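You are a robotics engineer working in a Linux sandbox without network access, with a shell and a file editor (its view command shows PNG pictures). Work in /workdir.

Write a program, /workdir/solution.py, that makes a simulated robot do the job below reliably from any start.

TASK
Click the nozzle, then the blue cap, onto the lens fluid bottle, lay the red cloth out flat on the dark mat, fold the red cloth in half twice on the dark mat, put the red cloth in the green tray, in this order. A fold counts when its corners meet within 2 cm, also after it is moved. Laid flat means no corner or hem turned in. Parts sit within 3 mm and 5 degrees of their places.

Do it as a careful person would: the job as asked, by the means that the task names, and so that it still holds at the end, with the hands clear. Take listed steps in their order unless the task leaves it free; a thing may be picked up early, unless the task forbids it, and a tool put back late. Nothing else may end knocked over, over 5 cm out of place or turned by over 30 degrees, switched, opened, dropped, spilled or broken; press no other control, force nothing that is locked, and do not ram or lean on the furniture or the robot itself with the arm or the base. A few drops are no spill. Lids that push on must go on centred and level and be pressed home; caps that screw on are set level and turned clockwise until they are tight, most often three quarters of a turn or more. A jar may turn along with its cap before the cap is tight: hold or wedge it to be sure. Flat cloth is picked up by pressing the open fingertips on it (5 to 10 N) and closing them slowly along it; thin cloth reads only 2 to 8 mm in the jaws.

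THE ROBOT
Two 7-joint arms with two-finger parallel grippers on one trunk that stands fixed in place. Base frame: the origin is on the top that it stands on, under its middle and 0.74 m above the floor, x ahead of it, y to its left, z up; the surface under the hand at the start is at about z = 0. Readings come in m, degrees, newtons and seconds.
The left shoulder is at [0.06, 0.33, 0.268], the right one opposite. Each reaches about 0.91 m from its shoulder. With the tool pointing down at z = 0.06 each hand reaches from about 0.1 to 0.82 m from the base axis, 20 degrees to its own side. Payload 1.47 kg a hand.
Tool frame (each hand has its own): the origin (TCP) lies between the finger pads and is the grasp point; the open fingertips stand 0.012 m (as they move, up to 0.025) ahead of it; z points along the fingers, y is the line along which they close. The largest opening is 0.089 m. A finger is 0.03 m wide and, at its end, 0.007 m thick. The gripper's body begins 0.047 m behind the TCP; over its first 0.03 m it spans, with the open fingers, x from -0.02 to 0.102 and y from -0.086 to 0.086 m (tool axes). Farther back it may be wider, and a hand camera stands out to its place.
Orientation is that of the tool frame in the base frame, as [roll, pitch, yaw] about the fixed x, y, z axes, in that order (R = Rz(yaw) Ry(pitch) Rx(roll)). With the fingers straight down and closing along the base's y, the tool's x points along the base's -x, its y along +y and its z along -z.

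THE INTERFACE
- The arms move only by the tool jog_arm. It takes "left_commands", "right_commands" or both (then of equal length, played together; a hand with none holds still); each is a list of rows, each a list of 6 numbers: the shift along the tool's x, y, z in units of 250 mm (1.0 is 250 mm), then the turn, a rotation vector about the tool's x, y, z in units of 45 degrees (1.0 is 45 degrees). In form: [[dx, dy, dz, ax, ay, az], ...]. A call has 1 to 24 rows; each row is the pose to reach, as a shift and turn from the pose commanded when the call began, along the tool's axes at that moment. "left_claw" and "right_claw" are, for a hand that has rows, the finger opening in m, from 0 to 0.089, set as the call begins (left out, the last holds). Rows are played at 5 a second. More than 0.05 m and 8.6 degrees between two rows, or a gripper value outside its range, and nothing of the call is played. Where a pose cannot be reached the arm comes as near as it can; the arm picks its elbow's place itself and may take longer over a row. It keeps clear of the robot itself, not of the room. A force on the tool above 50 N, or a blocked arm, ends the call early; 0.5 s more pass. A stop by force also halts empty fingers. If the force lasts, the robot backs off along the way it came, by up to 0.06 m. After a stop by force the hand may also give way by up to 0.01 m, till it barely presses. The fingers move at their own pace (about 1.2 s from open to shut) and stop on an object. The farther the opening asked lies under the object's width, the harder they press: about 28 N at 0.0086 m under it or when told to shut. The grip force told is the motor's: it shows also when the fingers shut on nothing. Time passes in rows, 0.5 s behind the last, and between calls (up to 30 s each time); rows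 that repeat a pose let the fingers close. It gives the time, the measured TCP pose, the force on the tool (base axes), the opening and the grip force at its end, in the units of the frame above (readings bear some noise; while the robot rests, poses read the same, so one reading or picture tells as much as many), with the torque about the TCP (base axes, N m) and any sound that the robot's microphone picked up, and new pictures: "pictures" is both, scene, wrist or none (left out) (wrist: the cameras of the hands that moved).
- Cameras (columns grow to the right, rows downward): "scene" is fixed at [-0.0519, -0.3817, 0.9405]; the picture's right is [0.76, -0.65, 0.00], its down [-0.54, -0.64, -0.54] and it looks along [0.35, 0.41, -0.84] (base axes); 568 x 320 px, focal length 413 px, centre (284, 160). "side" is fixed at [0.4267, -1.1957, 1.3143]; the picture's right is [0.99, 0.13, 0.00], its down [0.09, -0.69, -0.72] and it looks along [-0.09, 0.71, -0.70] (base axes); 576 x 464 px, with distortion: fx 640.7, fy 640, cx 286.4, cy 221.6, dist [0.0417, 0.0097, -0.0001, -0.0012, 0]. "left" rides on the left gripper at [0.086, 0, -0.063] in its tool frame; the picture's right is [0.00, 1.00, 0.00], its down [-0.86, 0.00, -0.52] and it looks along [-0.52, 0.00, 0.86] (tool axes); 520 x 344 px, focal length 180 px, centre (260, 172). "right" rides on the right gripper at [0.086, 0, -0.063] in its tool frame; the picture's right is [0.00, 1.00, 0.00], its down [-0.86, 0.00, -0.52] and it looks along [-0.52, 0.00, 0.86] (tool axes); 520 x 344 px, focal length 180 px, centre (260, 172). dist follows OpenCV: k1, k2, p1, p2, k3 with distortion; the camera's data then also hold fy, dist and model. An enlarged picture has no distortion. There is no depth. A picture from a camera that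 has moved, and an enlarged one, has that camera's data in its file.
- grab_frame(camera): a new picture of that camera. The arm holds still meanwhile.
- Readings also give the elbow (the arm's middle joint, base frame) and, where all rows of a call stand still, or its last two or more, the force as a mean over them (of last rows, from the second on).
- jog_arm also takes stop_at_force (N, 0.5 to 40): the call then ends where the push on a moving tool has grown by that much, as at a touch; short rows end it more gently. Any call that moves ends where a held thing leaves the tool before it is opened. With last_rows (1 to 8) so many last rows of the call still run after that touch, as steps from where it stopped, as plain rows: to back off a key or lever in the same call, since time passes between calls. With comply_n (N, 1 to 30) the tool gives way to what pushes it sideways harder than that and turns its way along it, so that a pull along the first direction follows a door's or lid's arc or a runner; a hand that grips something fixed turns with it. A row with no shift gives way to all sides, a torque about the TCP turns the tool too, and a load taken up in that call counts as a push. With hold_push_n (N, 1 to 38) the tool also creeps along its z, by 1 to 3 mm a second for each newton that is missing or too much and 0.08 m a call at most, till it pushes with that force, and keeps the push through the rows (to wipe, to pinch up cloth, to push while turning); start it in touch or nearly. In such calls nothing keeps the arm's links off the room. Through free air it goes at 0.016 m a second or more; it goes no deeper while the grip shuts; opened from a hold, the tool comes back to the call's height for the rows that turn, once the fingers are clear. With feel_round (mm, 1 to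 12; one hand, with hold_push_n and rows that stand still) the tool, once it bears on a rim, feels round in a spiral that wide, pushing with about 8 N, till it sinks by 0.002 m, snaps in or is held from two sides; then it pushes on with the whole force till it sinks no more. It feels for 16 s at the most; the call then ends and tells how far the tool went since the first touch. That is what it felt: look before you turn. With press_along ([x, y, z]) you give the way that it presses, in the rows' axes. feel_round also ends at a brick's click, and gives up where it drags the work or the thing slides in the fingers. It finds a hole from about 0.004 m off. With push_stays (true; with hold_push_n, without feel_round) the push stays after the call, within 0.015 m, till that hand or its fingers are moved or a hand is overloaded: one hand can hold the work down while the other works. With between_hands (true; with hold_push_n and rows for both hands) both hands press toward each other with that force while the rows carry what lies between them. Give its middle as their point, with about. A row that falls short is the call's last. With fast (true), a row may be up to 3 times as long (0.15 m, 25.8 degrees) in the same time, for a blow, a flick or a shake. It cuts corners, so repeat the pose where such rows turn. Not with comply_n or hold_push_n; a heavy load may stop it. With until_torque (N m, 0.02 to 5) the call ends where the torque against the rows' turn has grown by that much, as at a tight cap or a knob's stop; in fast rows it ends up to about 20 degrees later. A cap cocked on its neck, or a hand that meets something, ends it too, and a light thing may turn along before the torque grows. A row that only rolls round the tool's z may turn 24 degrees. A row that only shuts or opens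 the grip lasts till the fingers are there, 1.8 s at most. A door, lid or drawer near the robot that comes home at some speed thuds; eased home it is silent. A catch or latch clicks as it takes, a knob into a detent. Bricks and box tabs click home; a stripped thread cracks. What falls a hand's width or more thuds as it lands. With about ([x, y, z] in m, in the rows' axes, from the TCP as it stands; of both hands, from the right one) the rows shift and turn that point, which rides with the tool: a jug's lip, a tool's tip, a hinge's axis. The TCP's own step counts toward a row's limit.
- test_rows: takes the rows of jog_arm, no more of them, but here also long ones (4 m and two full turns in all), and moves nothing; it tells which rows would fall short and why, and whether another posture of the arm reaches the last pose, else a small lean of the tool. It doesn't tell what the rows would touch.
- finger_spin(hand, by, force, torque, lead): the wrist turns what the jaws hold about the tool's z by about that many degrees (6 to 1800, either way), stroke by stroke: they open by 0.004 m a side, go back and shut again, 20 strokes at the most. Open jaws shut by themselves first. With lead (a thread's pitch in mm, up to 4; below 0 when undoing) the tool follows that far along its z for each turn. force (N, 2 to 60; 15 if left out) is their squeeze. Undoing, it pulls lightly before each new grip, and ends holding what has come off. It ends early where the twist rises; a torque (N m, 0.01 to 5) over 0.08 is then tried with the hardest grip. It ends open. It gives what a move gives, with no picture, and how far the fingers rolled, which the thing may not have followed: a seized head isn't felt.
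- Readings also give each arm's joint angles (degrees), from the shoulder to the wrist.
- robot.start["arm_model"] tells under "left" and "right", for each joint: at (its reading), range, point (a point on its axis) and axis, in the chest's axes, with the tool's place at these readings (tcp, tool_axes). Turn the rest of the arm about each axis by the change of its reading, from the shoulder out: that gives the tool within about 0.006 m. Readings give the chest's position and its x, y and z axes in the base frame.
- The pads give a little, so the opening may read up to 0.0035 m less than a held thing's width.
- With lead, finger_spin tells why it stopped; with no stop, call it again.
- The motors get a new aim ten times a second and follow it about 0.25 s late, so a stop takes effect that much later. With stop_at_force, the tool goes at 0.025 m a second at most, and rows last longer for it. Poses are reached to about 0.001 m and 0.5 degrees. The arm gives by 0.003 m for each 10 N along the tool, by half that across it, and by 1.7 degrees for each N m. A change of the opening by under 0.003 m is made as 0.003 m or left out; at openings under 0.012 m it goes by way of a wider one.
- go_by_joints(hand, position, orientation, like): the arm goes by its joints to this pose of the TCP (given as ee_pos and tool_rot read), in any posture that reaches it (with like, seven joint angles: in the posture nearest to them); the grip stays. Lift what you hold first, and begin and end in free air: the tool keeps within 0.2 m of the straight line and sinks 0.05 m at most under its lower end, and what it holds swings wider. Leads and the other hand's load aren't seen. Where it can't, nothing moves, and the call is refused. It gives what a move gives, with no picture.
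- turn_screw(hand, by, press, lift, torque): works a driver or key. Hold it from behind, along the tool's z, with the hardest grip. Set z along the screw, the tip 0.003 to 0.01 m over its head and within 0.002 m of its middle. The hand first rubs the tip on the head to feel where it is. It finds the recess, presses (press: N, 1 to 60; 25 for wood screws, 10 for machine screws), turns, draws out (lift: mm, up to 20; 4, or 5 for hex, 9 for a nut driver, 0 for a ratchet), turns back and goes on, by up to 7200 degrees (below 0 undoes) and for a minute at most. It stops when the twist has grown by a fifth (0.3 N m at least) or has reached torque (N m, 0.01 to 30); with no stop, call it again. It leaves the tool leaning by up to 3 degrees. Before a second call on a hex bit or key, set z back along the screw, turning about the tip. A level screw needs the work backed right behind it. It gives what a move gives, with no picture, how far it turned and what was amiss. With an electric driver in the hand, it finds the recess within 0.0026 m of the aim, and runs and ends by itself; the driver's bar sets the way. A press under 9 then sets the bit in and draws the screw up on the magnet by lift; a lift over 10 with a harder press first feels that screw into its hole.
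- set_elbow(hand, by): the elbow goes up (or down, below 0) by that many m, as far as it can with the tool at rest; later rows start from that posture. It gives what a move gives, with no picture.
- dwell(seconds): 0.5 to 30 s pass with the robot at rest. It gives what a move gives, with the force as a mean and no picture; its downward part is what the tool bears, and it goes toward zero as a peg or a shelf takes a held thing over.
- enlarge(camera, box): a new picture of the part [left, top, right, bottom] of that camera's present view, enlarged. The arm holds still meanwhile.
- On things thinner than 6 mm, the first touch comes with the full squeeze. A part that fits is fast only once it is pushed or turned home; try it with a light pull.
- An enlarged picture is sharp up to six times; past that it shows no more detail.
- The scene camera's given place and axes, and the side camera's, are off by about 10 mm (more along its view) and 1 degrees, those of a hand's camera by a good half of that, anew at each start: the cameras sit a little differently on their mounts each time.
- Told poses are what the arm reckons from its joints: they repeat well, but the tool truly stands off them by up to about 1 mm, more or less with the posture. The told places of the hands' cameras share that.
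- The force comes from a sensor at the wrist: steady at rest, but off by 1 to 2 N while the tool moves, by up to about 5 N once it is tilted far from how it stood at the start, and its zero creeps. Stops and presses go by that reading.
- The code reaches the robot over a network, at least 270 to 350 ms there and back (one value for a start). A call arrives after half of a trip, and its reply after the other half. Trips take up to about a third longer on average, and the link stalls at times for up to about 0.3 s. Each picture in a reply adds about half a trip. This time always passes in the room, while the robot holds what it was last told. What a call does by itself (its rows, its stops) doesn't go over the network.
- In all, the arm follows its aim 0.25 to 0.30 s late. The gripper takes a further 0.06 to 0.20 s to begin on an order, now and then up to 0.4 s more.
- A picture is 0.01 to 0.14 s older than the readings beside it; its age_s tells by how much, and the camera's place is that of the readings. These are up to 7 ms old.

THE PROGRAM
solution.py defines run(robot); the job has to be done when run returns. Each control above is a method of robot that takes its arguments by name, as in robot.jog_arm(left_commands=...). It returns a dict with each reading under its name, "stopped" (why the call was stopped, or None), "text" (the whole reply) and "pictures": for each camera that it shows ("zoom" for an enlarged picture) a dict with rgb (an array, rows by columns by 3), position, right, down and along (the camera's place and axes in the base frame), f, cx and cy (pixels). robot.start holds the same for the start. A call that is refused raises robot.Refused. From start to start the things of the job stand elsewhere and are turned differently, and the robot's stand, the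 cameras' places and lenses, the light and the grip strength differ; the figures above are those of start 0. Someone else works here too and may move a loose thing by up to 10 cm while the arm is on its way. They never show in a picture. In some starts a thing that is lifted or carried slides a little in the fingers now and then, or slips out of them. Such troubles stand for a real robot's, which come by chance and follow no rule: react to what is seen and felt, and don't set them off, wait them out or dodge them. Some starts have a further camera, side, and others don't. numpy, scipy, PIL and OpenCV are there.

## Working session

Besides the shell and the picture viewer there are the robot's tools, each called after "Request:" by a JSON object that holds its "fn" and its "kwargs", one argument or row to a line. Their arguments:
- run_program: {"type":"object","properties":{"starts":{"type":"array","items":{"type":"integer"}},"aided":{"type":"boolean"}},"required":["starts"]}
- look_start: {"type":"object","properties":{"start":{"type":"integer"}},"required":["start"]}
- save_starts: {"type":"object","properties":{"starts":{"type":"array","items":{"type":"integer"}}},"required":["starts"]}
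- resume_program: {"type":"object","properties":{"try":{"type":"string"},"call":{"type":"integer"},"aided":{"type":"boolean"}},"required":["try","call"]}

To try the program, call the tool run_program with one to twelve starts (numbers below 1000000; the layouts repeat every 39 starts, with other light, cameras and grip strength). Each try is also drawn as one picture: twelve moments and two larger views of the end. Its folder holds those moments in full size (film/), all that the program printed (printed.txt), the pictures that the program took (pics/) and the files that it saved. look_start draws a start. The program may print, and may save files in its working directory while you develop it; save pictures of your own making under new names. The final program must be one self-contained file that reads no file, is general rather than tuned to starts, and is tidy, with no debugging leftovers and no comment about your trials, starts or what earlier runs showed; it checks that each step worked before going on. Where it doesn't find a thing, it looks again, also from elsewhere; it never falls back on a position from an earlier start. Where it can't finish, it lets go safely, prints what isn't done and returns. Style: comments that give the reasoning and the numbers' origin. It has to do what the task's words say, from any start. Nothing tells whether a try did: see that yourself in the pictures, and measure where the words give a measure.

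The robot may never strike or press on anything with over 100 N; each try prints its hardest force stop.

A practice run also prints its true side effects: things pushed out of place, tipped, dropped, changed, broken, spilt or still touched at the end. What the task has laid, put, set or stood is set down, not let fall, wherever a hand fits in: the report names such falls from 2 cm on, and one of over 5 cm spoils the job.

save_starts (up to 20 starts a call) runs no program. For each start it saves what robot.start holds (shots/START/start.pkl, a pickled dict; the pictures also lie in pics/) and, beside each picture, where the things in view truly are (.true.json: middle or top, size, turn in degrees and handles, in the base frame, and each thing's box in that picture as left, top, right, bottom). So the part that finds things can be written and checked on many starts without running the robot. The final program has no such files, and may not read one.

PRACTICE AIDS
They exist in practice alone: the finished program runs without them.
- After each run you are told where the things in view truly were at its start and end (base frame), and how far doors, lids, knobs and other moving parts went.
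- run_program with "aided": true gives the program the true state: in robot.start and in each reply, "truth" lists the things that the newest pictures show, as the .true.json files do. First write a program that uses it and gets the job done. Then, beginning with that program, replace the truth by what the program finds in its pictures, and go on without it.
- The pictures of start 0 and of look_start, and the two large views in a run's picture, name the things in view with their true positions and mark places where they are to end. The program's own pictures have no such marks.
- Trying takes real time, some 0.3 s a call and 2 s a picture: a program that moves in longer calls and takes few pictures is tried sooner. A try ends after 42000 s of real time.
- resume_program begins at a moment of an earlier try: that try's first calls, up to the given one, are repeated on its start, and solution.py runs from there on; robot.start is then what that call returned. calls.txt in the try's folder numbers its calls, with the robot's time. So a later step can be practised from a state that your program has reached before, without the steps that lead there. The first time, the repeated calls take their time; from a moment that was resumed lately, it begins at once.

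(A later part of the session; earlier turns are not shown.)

```bash
cd /workdir && cat build.sh && wc -l dev/*.py
```

```text
#!/bin/sh
cd /workdir; f=""; for p in "$@"; do f="$f dev/$p.py"; done; cat $f > solution.py; python3 -m py_compile solution.py
    37 dev/aid.py
    13 dev/aid2.py
    26 dev/aid3.py
   327 dev/assemble.py
   122 dev/bench.py
   184 dev/cloth.py
   176 dev/cloth_v2.py
   133 dev/clothsee.py
    40 dev/devtools.py
    23 dev/e1.py
    24 dev/e2.py
    24 dev/e3.py
    18 dev/e4.py
   302 dev/flatten.py
   284 dev/flatten_v2.py
   193 dev/fold.py
    86 dev/fold2x.py
   173 dev/fold_v2.py
    92 dev/lib0.py
   215 dev/motion.py
   410 dev/old_cloth.py
    34 dev/r10.py
    17 dev/r11.py
    46 dev/r12.py
     9 dev/r13.py
    26 dev/r14.py
    57 dev/r15.py
     3 dev/r6.py
     9 dev/r7.py
    27 dev/r8.py
    43 dev/r9.py
    21 dev/res.py
    75 dev/space.py
   137 dev/things.py
   221 dev/vision.py
    37 dev/x1.py
    18 dev/x2.py
    34 dev/x3.py
    56 dev/x4.py
   133 dev/x5.py
   110 dev/x6.py
    69 dev/x7.py
    34 dev/xbase.py
  4118 total
```

```bash
cd /workdir && cat dev/motion.py dev/vision.py dev/space.py
```

```text
import collections
import itertools

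import cv2
import numpy as np
from scipy import ndimage, optimize
from scipy.spatial.transform import Rotation

HANDS = ("left", "right")
OTHER = {"left": "right", "right": "left"}
SHOULDER = {"left": np.array([0.06, 0.33, 0.268]), "right": np.array([0.06, -0.33, 0.268])}
ROW_TIME = 0.2      # rows are played at 5 a second
MAX_ROWS = 24       # rows in one call
OPEN = 0.089        # largest opening of the jaws


class Failed(Exception):
    """A step did not work; the message says which."""


def unit(v):
    v = np.asarray(v, float)
    return v / max(np.linalg.norm(v), 1e-12)


def dist(a, b):
    return float(np.linalg.norm(np.subtract(a, b)))


def azimuth(v):
    return float(np.degrees(np.arctan2(v[1], v[0])))


def heading(degrees):
    return np.array([np.cos(np.radians(degrees)), np.sin(np.radians(degrees))])


def left_of(v):
    return np.array([-v[1], v[0]])


def wrap(degrees, period=360.0):
    return (degrees + period / 2) % period - period / 2


class Pose:
    """A pose of the tool: the TCP, the azimuth of the camera's side (yaw), and a lean.

    The yaw is not wrapped, so it also says which way round the wrist has to turn. The lean is a
    level vector, in degrees, toward which the fingers point away from straight down.
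    """

    def __init__(self, xy, z, yaw, lean=(0.0, 0.0)):
        self.p = np.array([xy[0], xy[1], z], float)
        self.yaw = float(yaw)
        self.lean = np.array(lean, float)

    @property
    def xy(self):
        return self.p[:2]

    @property
    def z(self):
        return self.p[2]

    @property
    def R(self):
        tip = Rotation.from_rotvec([self.lean[1], -self.lean[0], 0.0], degrees=True)
        return (tip * Rotation.from_euler("xyz", [180, 0, self.yaw], degrees=True)).as_matrix()

    @staticmethod
    def from_matrix(p, R, yaw_near):
        lean = unit(R[:2, 2]) * np.degrees(np.arccos(np.clip(-R[2, 2], -1, 1)))
        upright = Rotation.from_rotvec([-lean[1], lean[0], 0.0], degrees=True).as_matrix() @ R
        return Pose(p, p[2], yaw_near + wrap(azimuth(upright[:, 0]) - yaw_near), lean)

    def but(self, xy=None, z=None, yaw=None, lean=None):
        return Pose(self.xy if xy is None else xy, self.z if z is None else z,
                    self.yaw if yaw is None else yaw, self.lean if lean is None else lean)

    def toward(self, other, t):
        p = self.p + (other.p - self.p) * t
        return Pose(p, p[2], self.yaw + (other.yaw - self.yaw) * t,
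                    self.lean + (other.lean - self.lean) * t)


def arm_azimuth(hand, xy):
    return azimuth(np.asarray(xy)[:2] - SHOULDER[hand][:2])


def arm_radius(hand, xy):
    return dist(np.asarray(xy)[:2], SHOULDER[hand][:2])


def wrist_yaw(hand, xy, yaw, period=360.0):
    """The equal of this yaw that leaves the last joint nearest the middle of its range."""
    middle = arm_azimuth(hand, xy)
    return middle + wrap(yaw - middle, period)


def stretch(hand, pose):
    """Distance from shoulder to wrist centre (arm model: 0.247 m up the tool, 0.076 m inward)."""
    along = pose.R[:, 2]
    flange = pose.p - 0.247 * along - SHOULDER[hand]
    return float(np.linalg.norm(flange - 0.076 * unit(flange - along * (flange @ along))))


def within_reach(hand, pose):
    """The pose, leant outward or inward as far as the arm needs.

    By the arm model the wrist can be 0.135 to 0.649 m from the shoulder; these limits leave some bend.
    """
    outward = heading(arm_azimuth(hand, pose.xy)) * (1 if stretch(hand, pose) > 0.4 else -1)
    for lean in range(0, 70, 2):
        leant = pose.but(lean=pose.lean + outward * lean)
        if 0.155 < stretch(hand, leant) < 0.62:
            break
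    return leant


class Arms:
    """The robot's two arms, moved in base coordinates."""

    def __init__(self, robot):
        self.robot = robot
        self.reading = robot.start
        self.aim = {hand: self.measured(hand) for hand in HANDS}
        self.pushed = set()
        self.snaps = 0

    def note(self, reply):
        if "left_ee_pos" in reply:
            self.reading = reply
            self.snaps += reply["text"].count("snap")
        return reply

    def measured(self, hand):
        p = np.array(self.reading[hand + "_ee_pos"], float)
        R = Rotation.from_euler("xyz", self.reading[hand + "_tool_rot"], degrees=True).as_matrix()
        # The last joint tells which turn the wrist is on; the two arms are mirror images.
        joint = self.reading[hand + "_joint angles"][6]
        return Pose.from_matrix(p, R, arm_azimuth(hand, p) + (joint if hand == "left" else -joint))

    def opening(self, hand):
        return self.reading[hand + "_grip_width"]

    def force(self, hand):
        return np.array(self.reading[hand + "_contact_force"], float)

    def rows(self, hand, poses):
        p, R = self.aim[hand].p, self.aim[hand].R
        return [[*map(float, R.T @ (pose.p - p) / 0.25),
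                 *map(float, Rotation.from_matrix(R.T @ pose.R).as_rotvec(degrees=True) / 45)]
                for pose in poses]

    def play(self, paths, claw=None, **options):
        """Play equally long lists of poses, one a row. True if they were all reached."""
        for first in range(0, len(next(iter(paths.values()))), MAX_ROWS):
            call = dict(options)
            for hand, path in paths.items():
                call[hand + "_commands"] = self.rows(hand, path[first:first + MAX_ROWS])
                if claw is not None and first == 0:
                    call[hand + "_claw"] = float(claw[hand] if isinstance(claw, dict) else claw)
            reply = self.note(self.robot.jog_arm(**call))
            cut = bool(reply["stopped"]) or "out of reach" in reply["text"]
            for hand, path in paths.items():
                # A held push leaves the commanded pose deeper than the tool, by an untold amount;
                # the two agree again once the tool has been moved into free air.
                last = path[first:first + MAX_ROWS][-1]
                if "hold_push_n" in options:
                    self.pushed.add(hand)
                    last = self.measured(hand)
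                elif hand in self.pushed and last.z > self.aim[hand].z + 0.01:
                    self.pushed.remove(hand)
                    last = self.measured(hand)
                self.aim[hand] = self.measured(hand) if cut else last
            if cut:
                return False
        return True

    def move(self, goals, speed=0.22, turn=40.0, rest=0, **options):
        """Go through poses (a pose or a list for each hand) in straight lines, the hands in step."""
        goals = {hand: goal if isinstance(goal, list) else [goal] for hand, goal in goals.items()}
        paths = {hand: [self.aim[hand]] for hand in goals}
        for leg in zip(*goals.values()):
            starts = [path[-1] for path in paths.values()]
            seconds = max(max(dist(a.p, b.p) / speed, (abs(a.yaw - b.yaw) + dist(a.lean, b.lean)) / turn)
                          for a, b in zip(starts, leg))
            count = max(1, int(np.ceil(seconds / ROW_TIME)))
            for path, a, b in zip(paths.values(), starts, leg):
                path += [a.toward(b, step / count) for step in range(1, count + 1)]
        done = self.play({hand: path[1:] + path[-1:] * rest for hand, path in paths.items()}, **options)
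        if not done and "left the tool" in self.reading["text"] and all(len(goal) == 1 for goal in goals.values()):
            # The robot also says so when fingers merely come off a thing; the grips are checked afterwards.
            return self.move(goals, speed, turn, rest, **options)
        return done

    def swing(self, hand, pose):
        """Go through free air by the joints, to the posture with the elbow straight up.

        Left to themselves over many moves, the elbows wander outward until they meet a wall.
        """
        side = 1 if hand == "right" else -1
        bearing, radius = arm_azimuth(hand, pose.xy), arm_radius(hand, pose.xy)
        # Shoulder, elbow and wrist pitch need only be rough; these hold for a hand held high.
        like = [side * bearing, 170 * (radius - 0.47), 0, 195 - 190 * radius, 0, 75, side * (bearing - pose.yaw)]
        turn = Rotation.from_matrix(pose.R).as_euler("xyz", degrees=True)
        reply = self.note(self.robot.go_by_joints(hand=hand, position=pose.p.tolist(), orientation=turn.tolist(),
                                                  like=[float(angle) for angle in like]))
        self.aim[hand] = self.measured(hand)
        self.pushed.discard(hand)
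        return not reply["stopped"]

    def stay(self, hands, rows=1, **options):
        return self.play({hand: [self.aim[hand]] * rows for hand in hands}, **options)

CAMERA_IN_TOOL = np.array([0.086, 0.0, -0.063])


class Picture:
    """A picture and its camera; the mount's error (turn, then shift, in camera axes) is taken out."""

    def __init__(self, data, mount=np.zeros(6)):
        self.data = data
        self.rgb, self.blurred = data["rgb"], {}
        told = np.stack([data["right"], data["down"], data["along"]], axis=1).astype(float)
        told = Rotation.from_matrix(told).as_matrix()
        self.axes = told @ Rotation.from_rotvec(mount[:3]).as_matrix()
        self.position = np.asarray(data["position"], float) + told @ mount[3:]
        self.f = float(data["f"])
        # The told centre counts from the picture's edge, array indices from the first pixel's middle.
        self.centre = np.array([data["cx"], data["cy"]], float) - 0.5

    def project(self, points):
        local = (np.asarray(points, float) - self.position) @ self.axes
        return self.centre + self.f * local[..., :2] / np.maximum(local[..., 2:], 1e-4)

    def ray(self, pixels):
        flat = (np.asarray(pixels, float) - self.centre) / self.f
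        return np.concatenate([flat, np.ones_like(flat[..., :1])], axis=-1) @ self.axes.T

    def on_plane(self, pixels, z):
        """Where the rays of these pixels meet the level plane at height z (x and y)."""
        ray = self.ray(pixels)
        return self.position[:2] + ray[..., :2] * (z - self.position[2]) / ray[..., 2:]

    def shows(self, pixels, margin=1):
        height, width = self.rgb.shape[:2]
        return ((pixels[..., 0] >= margin) & (pixels[..., 0] <= width - 1 - margin)
                & (pixels[..., 1] >= margin) & (pixels[..., 1] <= height - 1 - margin))

    def clear_of_fingers(self, pixels):
        """False for the wedge low in a hand camera's view that the open fingers can cover."""
        flat = (pixels - self.centre) / self.f
        u, v = np.abs(flat[..., 0]), flat[..., 1]
        return (v < 0.19) | ((u < 0.33) & (v < 0.6))

    def sample(self, pixels):
        """Colours (floats) at these pixels; black outside the picture."""
        shape = pixels.shape[:-1]
        flat = pixels.reshape(-1, 2)
        planes = [ndimage.map_coordinates(self.rgb[..., k], [flat[:, 1], flat[:, 0]], order=1, output=float)
                  for k in range(3)]
        return np.stack(planes, axis=-1).reshape(*shape, 3)

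    def contrast(self, pixels, across, blur):
        """How much the colours to both sides of a grid of pixels differ, as a ratio (so shade matters little)."""
        blur = round(max(blur, 1.0) * 2) / 2
        if blur not in self.blurred:
            self.blurred[blur] = cv2.GaussianBlur(np.log(self.rgb.astype(np.float32) + 12), (0, 0), blur)
        a, b = (cv2.remap(self.blurred[blur], (pixels + side * across).astype(np.float32), None, cv2.INTER_LINEAR,
                          borderMode=cv2.BORDER_REPLICATE) for side in (-1, 1))
        return np.linalg.norm(a - b, axis=-1)


def at_height(xy, z):
    xy = np.asarray(xy, float)
    return np.concatenate([xy, np.full_like(xy[..., :1], z)], axis=-1)


class Plan:
    """A picture redrawn as seen from straight above, for things at height z; columns run along x."""

    def __init__(self, picture, low, high, step, z=0.0):
        self.low, self.step = np.asarray(low, float), step
        x, y = np.meshgrid(np.arange(low[0], high[0], step), np.arange(low[1], high[1], step))
        pixels = picture.project(at_height(np.stack([x, y], axis=-1), z))
        self.seen = picture.shows(pixels) & picture.clear_of_fingers(pixels)
        self.rgb = cv2.remap(picture.rgb.astype(np.float32), pixels.astype(np.float32), None, cv2.INTER_LINEAR)

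    def place(self, cells):
        return self.low + np.asarray(cells, float) * self.step

    def cell(self, xy):
        return (np.asarray(xy, float) - self.low) / self.step

    def sample(self, grid):
        """Colours at a two-dimensional grid of places."""
        return cv2.remap(self.rgb, self.cell(grid).astype(np.float32), None, cv2.INTER_LINEAR)


def camera_over(hand, xy, height, yaw, lean=15.0):
    """The pose that puts the hand's camera over xy.

    The camera looks 31 degrees toward the fingers; with a lean of 15 degrees it sees about 29
    degrees to either side of straight down before the picture ends or the fingers begin.
    """
    pose = Pose(xy, height, wrist_yaw(hand, xy, yaw), heading(yaw) * lean)
    p = pose.p - pose.R @ CAMERA_IN_TOOL
    return pose.but(xy=p, z=p[2])


class Rectangle:
    """A rectangle on the table: its middle, the azimuth of its first axis and its two sizes."""

    def __init__(self, middle, yaw, size):
        self.middle, self.yaw, self.size = np.array(middle, float), float(yaw), np.array(size, float)
        self.axes = np.array([heading(yaw), heading(yaw + 90)])

    @staticmethod
    def around(points):
        middle, size, yaw = cv2.minAreaRect((np.asarray(points) * 1000).astype(np.float32))
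        quarter_turns = round(yaw / 90)
        return Rectangle(np.array(middle) / 1000, yaw - 90 * quarter_turns,
                         np.roll(size, quarter_turns) / 1000)

    def corners(self):
        """Counterclockwise."""
        return self.middle + np.array([[1, 1], [-1, 1], [-1, -1], [1, -1]]) * self.size / 2 @ self.axes

    def outside(self, xy):
        """How far a point lies outside (below 0: inside)."""
        over = np.abs((np.asarray(xy) - self.middle) @ self.axes.T) - self.size / 2
        return np.linalg.norm(np.maximum(over, 0), axis=-1) + np.minimum(over.max(axis=-1), 0)


def warmth(rgb):
    """Red against blue, free of brightness: about 0.1 on the wooden table, below 0 on the mat."""
    return (rgb[..., 0] - rgb[..., 2]) / (rgb.sum(axis=-1) + 10)


def greenness(rgb):
    return (rgb[..., 1] - np.maximum(rgb[..., 0], rgb[..., 2])) / (rgb.sum(axis=-1) + 10)


def redness(rgb):
    return (rgb[..., 0] - np.maximum(rgb[..., 1], rgb[..., 2])) / (rgb.sum(axis=-1) + 10)


def disc(radius):
    return cv2.getStructuringElement(cv2.MORPH_ELLIPSE, (2 * radius + 1, 2 * radius + 1))


def blobs(mask):
    """The connected parts of a mask, the largest first."""
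    count, labels, stats, _ = cv2.connectedComponentsWithStats(mask.astype(np.uint8), connectivity=4)
    for label in 1 + np.argsort(-stats[1:, cv2.CC_STAT_AREA]):
        yield labels == label


def outline(mask):
    contours, _ = cv2.findContours(mask.astype(np.uint8), cv2.RETR_EXTERNAL, cv2.CHAIN_APPROX_NONE)
    return max(contours, key=len)[:, 0].astype(float)


def find_mat(pictures):
    """The mat, roughly: the largest patch in front of the robot that is both dark and cool."""
    plans = [Plan(picture, (0.05, -0.35), (0.75, 0.65), 0.004) for picture in pictures]
    votes = np.zeros(plans[0].seen.shape)
    for plan in plans:
        rgb = cv2.GaussianBlur(plan.rgb, (0, 0), 1)
        plain = plan.seen & (greenness(rgb) < 0.05) & (redness(rgb) < 0.15)
        level = np.clip(128 + 500 * warmth(rgb), 0, 255).astype(np.uint8)
        cool = level <= cv2.threshold(level[plain], 0, 255, cv2.THRESH_OTSU)[0]
        dark = rgb.mean(axis=-1) < 1.8 * np.median(rgb.mean(axis=-1)[plain & cool])
        votes += np.where(plain & cool & dark, 1, -1) * plan.seen
    patch = next(blobs(cv2.morphologyEx((votes > 0).astype(np.uint8), cv2.MORPH_OPEN, disc(5))), None)
    if patch is None or patch.sum() * 0.004 ** 2 < 0.08:
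        return None
    return Rectangle.around(plans[0].place(outline(patch)))


def mat_edge_pixels(picture, mat, reach):
    """Pixels on the mat's four edges, searched up to `reach` to either side of where they should be."""
    corners, pixels, sides = mat.corners(), [], []
    offsets = np.arange(-reach - 0.008, reach + 0.008, 0.0005)
    for side in range(4):
        a, b = corners[side], corners[(side + 1) % 4]
        outward = -left_of(unit(b - a))
        for share in np.linspace(0.04, 0.96, 36):
            line = picture.project(at_height(a + (b - a) * share + offsets[:, None] * outward, 0.0))
            if not np.all(picture.shows(line, 3) & picture.clear_of_fingers(line)):
                continue
            rgb = picture.sample(line)
            inner, outer = rgb[:8].mean(axis=0), rgb[-8:].mean(axis=0)
            if not 0.08 < warmth(outer) - warmth(inner) < 0.3 or outer.sum() < 1.15 * inner.sum():
                continue
            # The edge is where the colour has gone half the way from the mat's to the table's.
            part = (rgb - inner) @ (outer - inner) / np.sum((outer - inner) ** 2)
            k = int(np.argmax(part > 0.5))
            if np.abs(rgb - inner - part[:, None] * (outer - inner)).max() > 0.2 * np.linalg.norm(outer - inner) \
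                    or part[k:].min() < 0.45 or k == 0:
                continue
            pixels.append(line[k - 1] + (line[k] - line[k - 1]) * (0.5 - part[k - 1]) / (part[k] - part[k - 1]))
            sides.append(side)
    return np.reshape(pixels, (-1, 2)), np.array(sides, int)


def calibrate(views, mat):
    """Fit both hand cameras' mount errors, and the mat, to the mat's edges in (hand, picture) views.

    Seen with the wrist turned different ways, the edges only agree when the mounts are right.
    Returns the mounts, the mat and the typical error in pixels.
    """
    def unpack(x):
        return {"left": x[:6], "right": x[6:12]}, Rectangle(x[12:14], np.degrees(x[14]), x[15:17])

    def residuals(x, edges):
        mounts, rectangle = unpack(x)
        # The mounts are told to be good to some 0.6 degrees and 6 mm.
        parts = [x[:12] / np.tile([0.01, 0.01, 0.01, 0.006, 0.006, 0.006], 2)]
        for (hand, data), (pixels, sides) in zip(views, edges):
            ends = Picture(data, mounts[hand]).project(at_height(rectangle.corners(), 0.0))
            along = np.roll(ends, -1, axis=0) - ends
            across = along[:, ::-1] * [1, -1] / np.linalg.norm(along, axis=1, keepdims=True)
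            parts.append(np.sum((pixels - ends[sides]) * across[sides], axis=1) / 0.4)
        return np.concatenate(parts)

    x = np.concatenate([np.zeros(12), mat.middle, [np.radians(mat.yaw)], mat.size])
    for reach in (0.025, 0.008, 0.003):
        mounts, mat = unpack(x)
        edges = [mat_edge_pixels(Picture(data, mounts[hand]), mat, reach) for hand, data in views]
        fit = optimize.least_squares(residuals, x, args=(edges,), loss="soft_l1", x_scale=0.01)
        x = fit.x
    mounts, mat = unpack(x)
    return mounts, mat, float(np.median(np.abs(fit.fun[12:])) * 0.4) if len(fit.fun) > 150 else np.inf


def body(hand, pose):
    """Balls (x, y, z, radius) that cover the arm at this pose, with its elbow up.

    The hand's sizes are those told for the gripper and its camera; upper arm (0.298 m) and forearm
    (0.351 m) come from the arm model.
    """
    R, shoulder = pose.R, SHOULDER[hand]
    own = np.array([[0, 0, 0.005, 0.025], [0, 0.055, -0.055, 0.032], [0, -0.055, -0.055, 0.032],
                    [0.075, 0.025, -0.075, 0.035], [0.075, -0.025, -0.075, 0.035],
                    [0, 0, -0.09, 0.05], [0, 0, -0.14, 0.05], [0, 0, -0.19, 0.05], [0, 0, -0.25, 0.055]])
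    flange = pose.p - 0.247 * R[:, 2] - shoulder
    wrist = flange - 0.076 * unit(flange - R[:, 2] * (flange @ R[:, 2]))
    span = np.linalg.norm(wrist)
    along = (0.298 ** 2 - 0.351 ** 2 + span ** 2) / (2 * span)
    up = unit(np.array([0, 0, span ** 2]) - wrist * wrist[2])
    elbow = wrist / span * along + up * np.sqrt(max(0.298 ** 2 - along ** 2, 0))
    links = np.vstack([np.linspace(wrist, elbow, 7), np.linspace(elbow, 0 * elbow, 6)[1:]]) + shoulder
    return np.vstack([np.c_[pose.p + own[:, :3] @ R.T, own[:, 3]], np.c_[links, np.full(len(links), 0.06)]])


def gap(balls, others):
    between = np.linalg.norm(balls[:, None, :3] - others[None, :, :3], axis=2)
    return float((between - balls[:, None, 3] - others[None, :, 3]).min())


def post(xy, height, radius):
    return np.array([[xy[0], xy[1], z, radius] for z in np.arange(0, height + 0.001, radius)])


class Room:
    """What is known of the table: the mat, the tray and the places of the small things."""

    def __init__(self):
        self.mat = self.tray = None
        self.things = {}

    def rim(self):
        """Balls that cover the tray's rim."""
        corners = self.tray.corners()
        points = np.linspace(corners, np.roll(corners, 1, axis=0), 12).reshape(-1, 2)
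        return np.c_[points, np.full((len(points), 2), TRAY_HEIGHT / 2)]

    def before_wall(self, balls):
        """A wall stands 10 cm behind the mat, and further right a window sill juts out to 6 cm."""
        free = np.where(balls[:, 1] - balls[:, 3] < self.mat.middle[1] - 0.1, 0.055, 0.085)
        return float((self.mat.middle[0] + self.mat.size[0] / 2 + free - balls[:, 0] - balls[:, 3]).min())

    def off_wall(self, hand, pose):
        """The pose, leant back about the fingertips as far as the arm's reach and the wall ask for."""
        for lean in range(0, 36, 3):
            leant = within_reach(hand, pose.but(lean=pose.lean + (lean, 0)))
            leant = leant.but(xy=pose.xy - FINGERTIP * (leant.R - pose.R)[:2, 2])
            if self.before_wall(body(hand, leant)) > 0.003:
                break
        return leant

    def arm_room(self, hand, pose):
        """How far, in m, an arm at this pose is from the ends of its joints, the wall and the robot's posts."""
        own = body(hand, pose)
        return min(0.645 - stretch(hand, pose), stretch(hand, pose) - 0.138,
                   (168 - abs(pose.yaw - arm_azimuth(hand, pose.xy))) / 1000, self.before_wall(own),
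                   gap(own[:9], np.vstack([post((0, 0), 0.3, 0.035), post(SHOULDER[hand], 0.27, 0.065)])))

    def margin(self, poses):
        """The least room, in m, that hands at work on the cloth have at these poses; below 0 they can't be there."""
        balls = {hand: body(hand, pose) for hand, pose in poses.items()}
        room = [gap(*balls.values())] if len(balls) == 2 else []
        for hand, pose in poses.items():
            room += [self.arm_room(hand, pose), arm_radius(hand, pose.xy) - 0.15,
                     gap(balls[hand], post(self.things["bottle"], 0.08, 0.026)) - 0.01]
            if pose.z < 0.055:
                room += [abs(self.tray.outside(pose.xy)) - 0.025, gap(balls[hand][1:9], self.rim())]
        return min(room)
```

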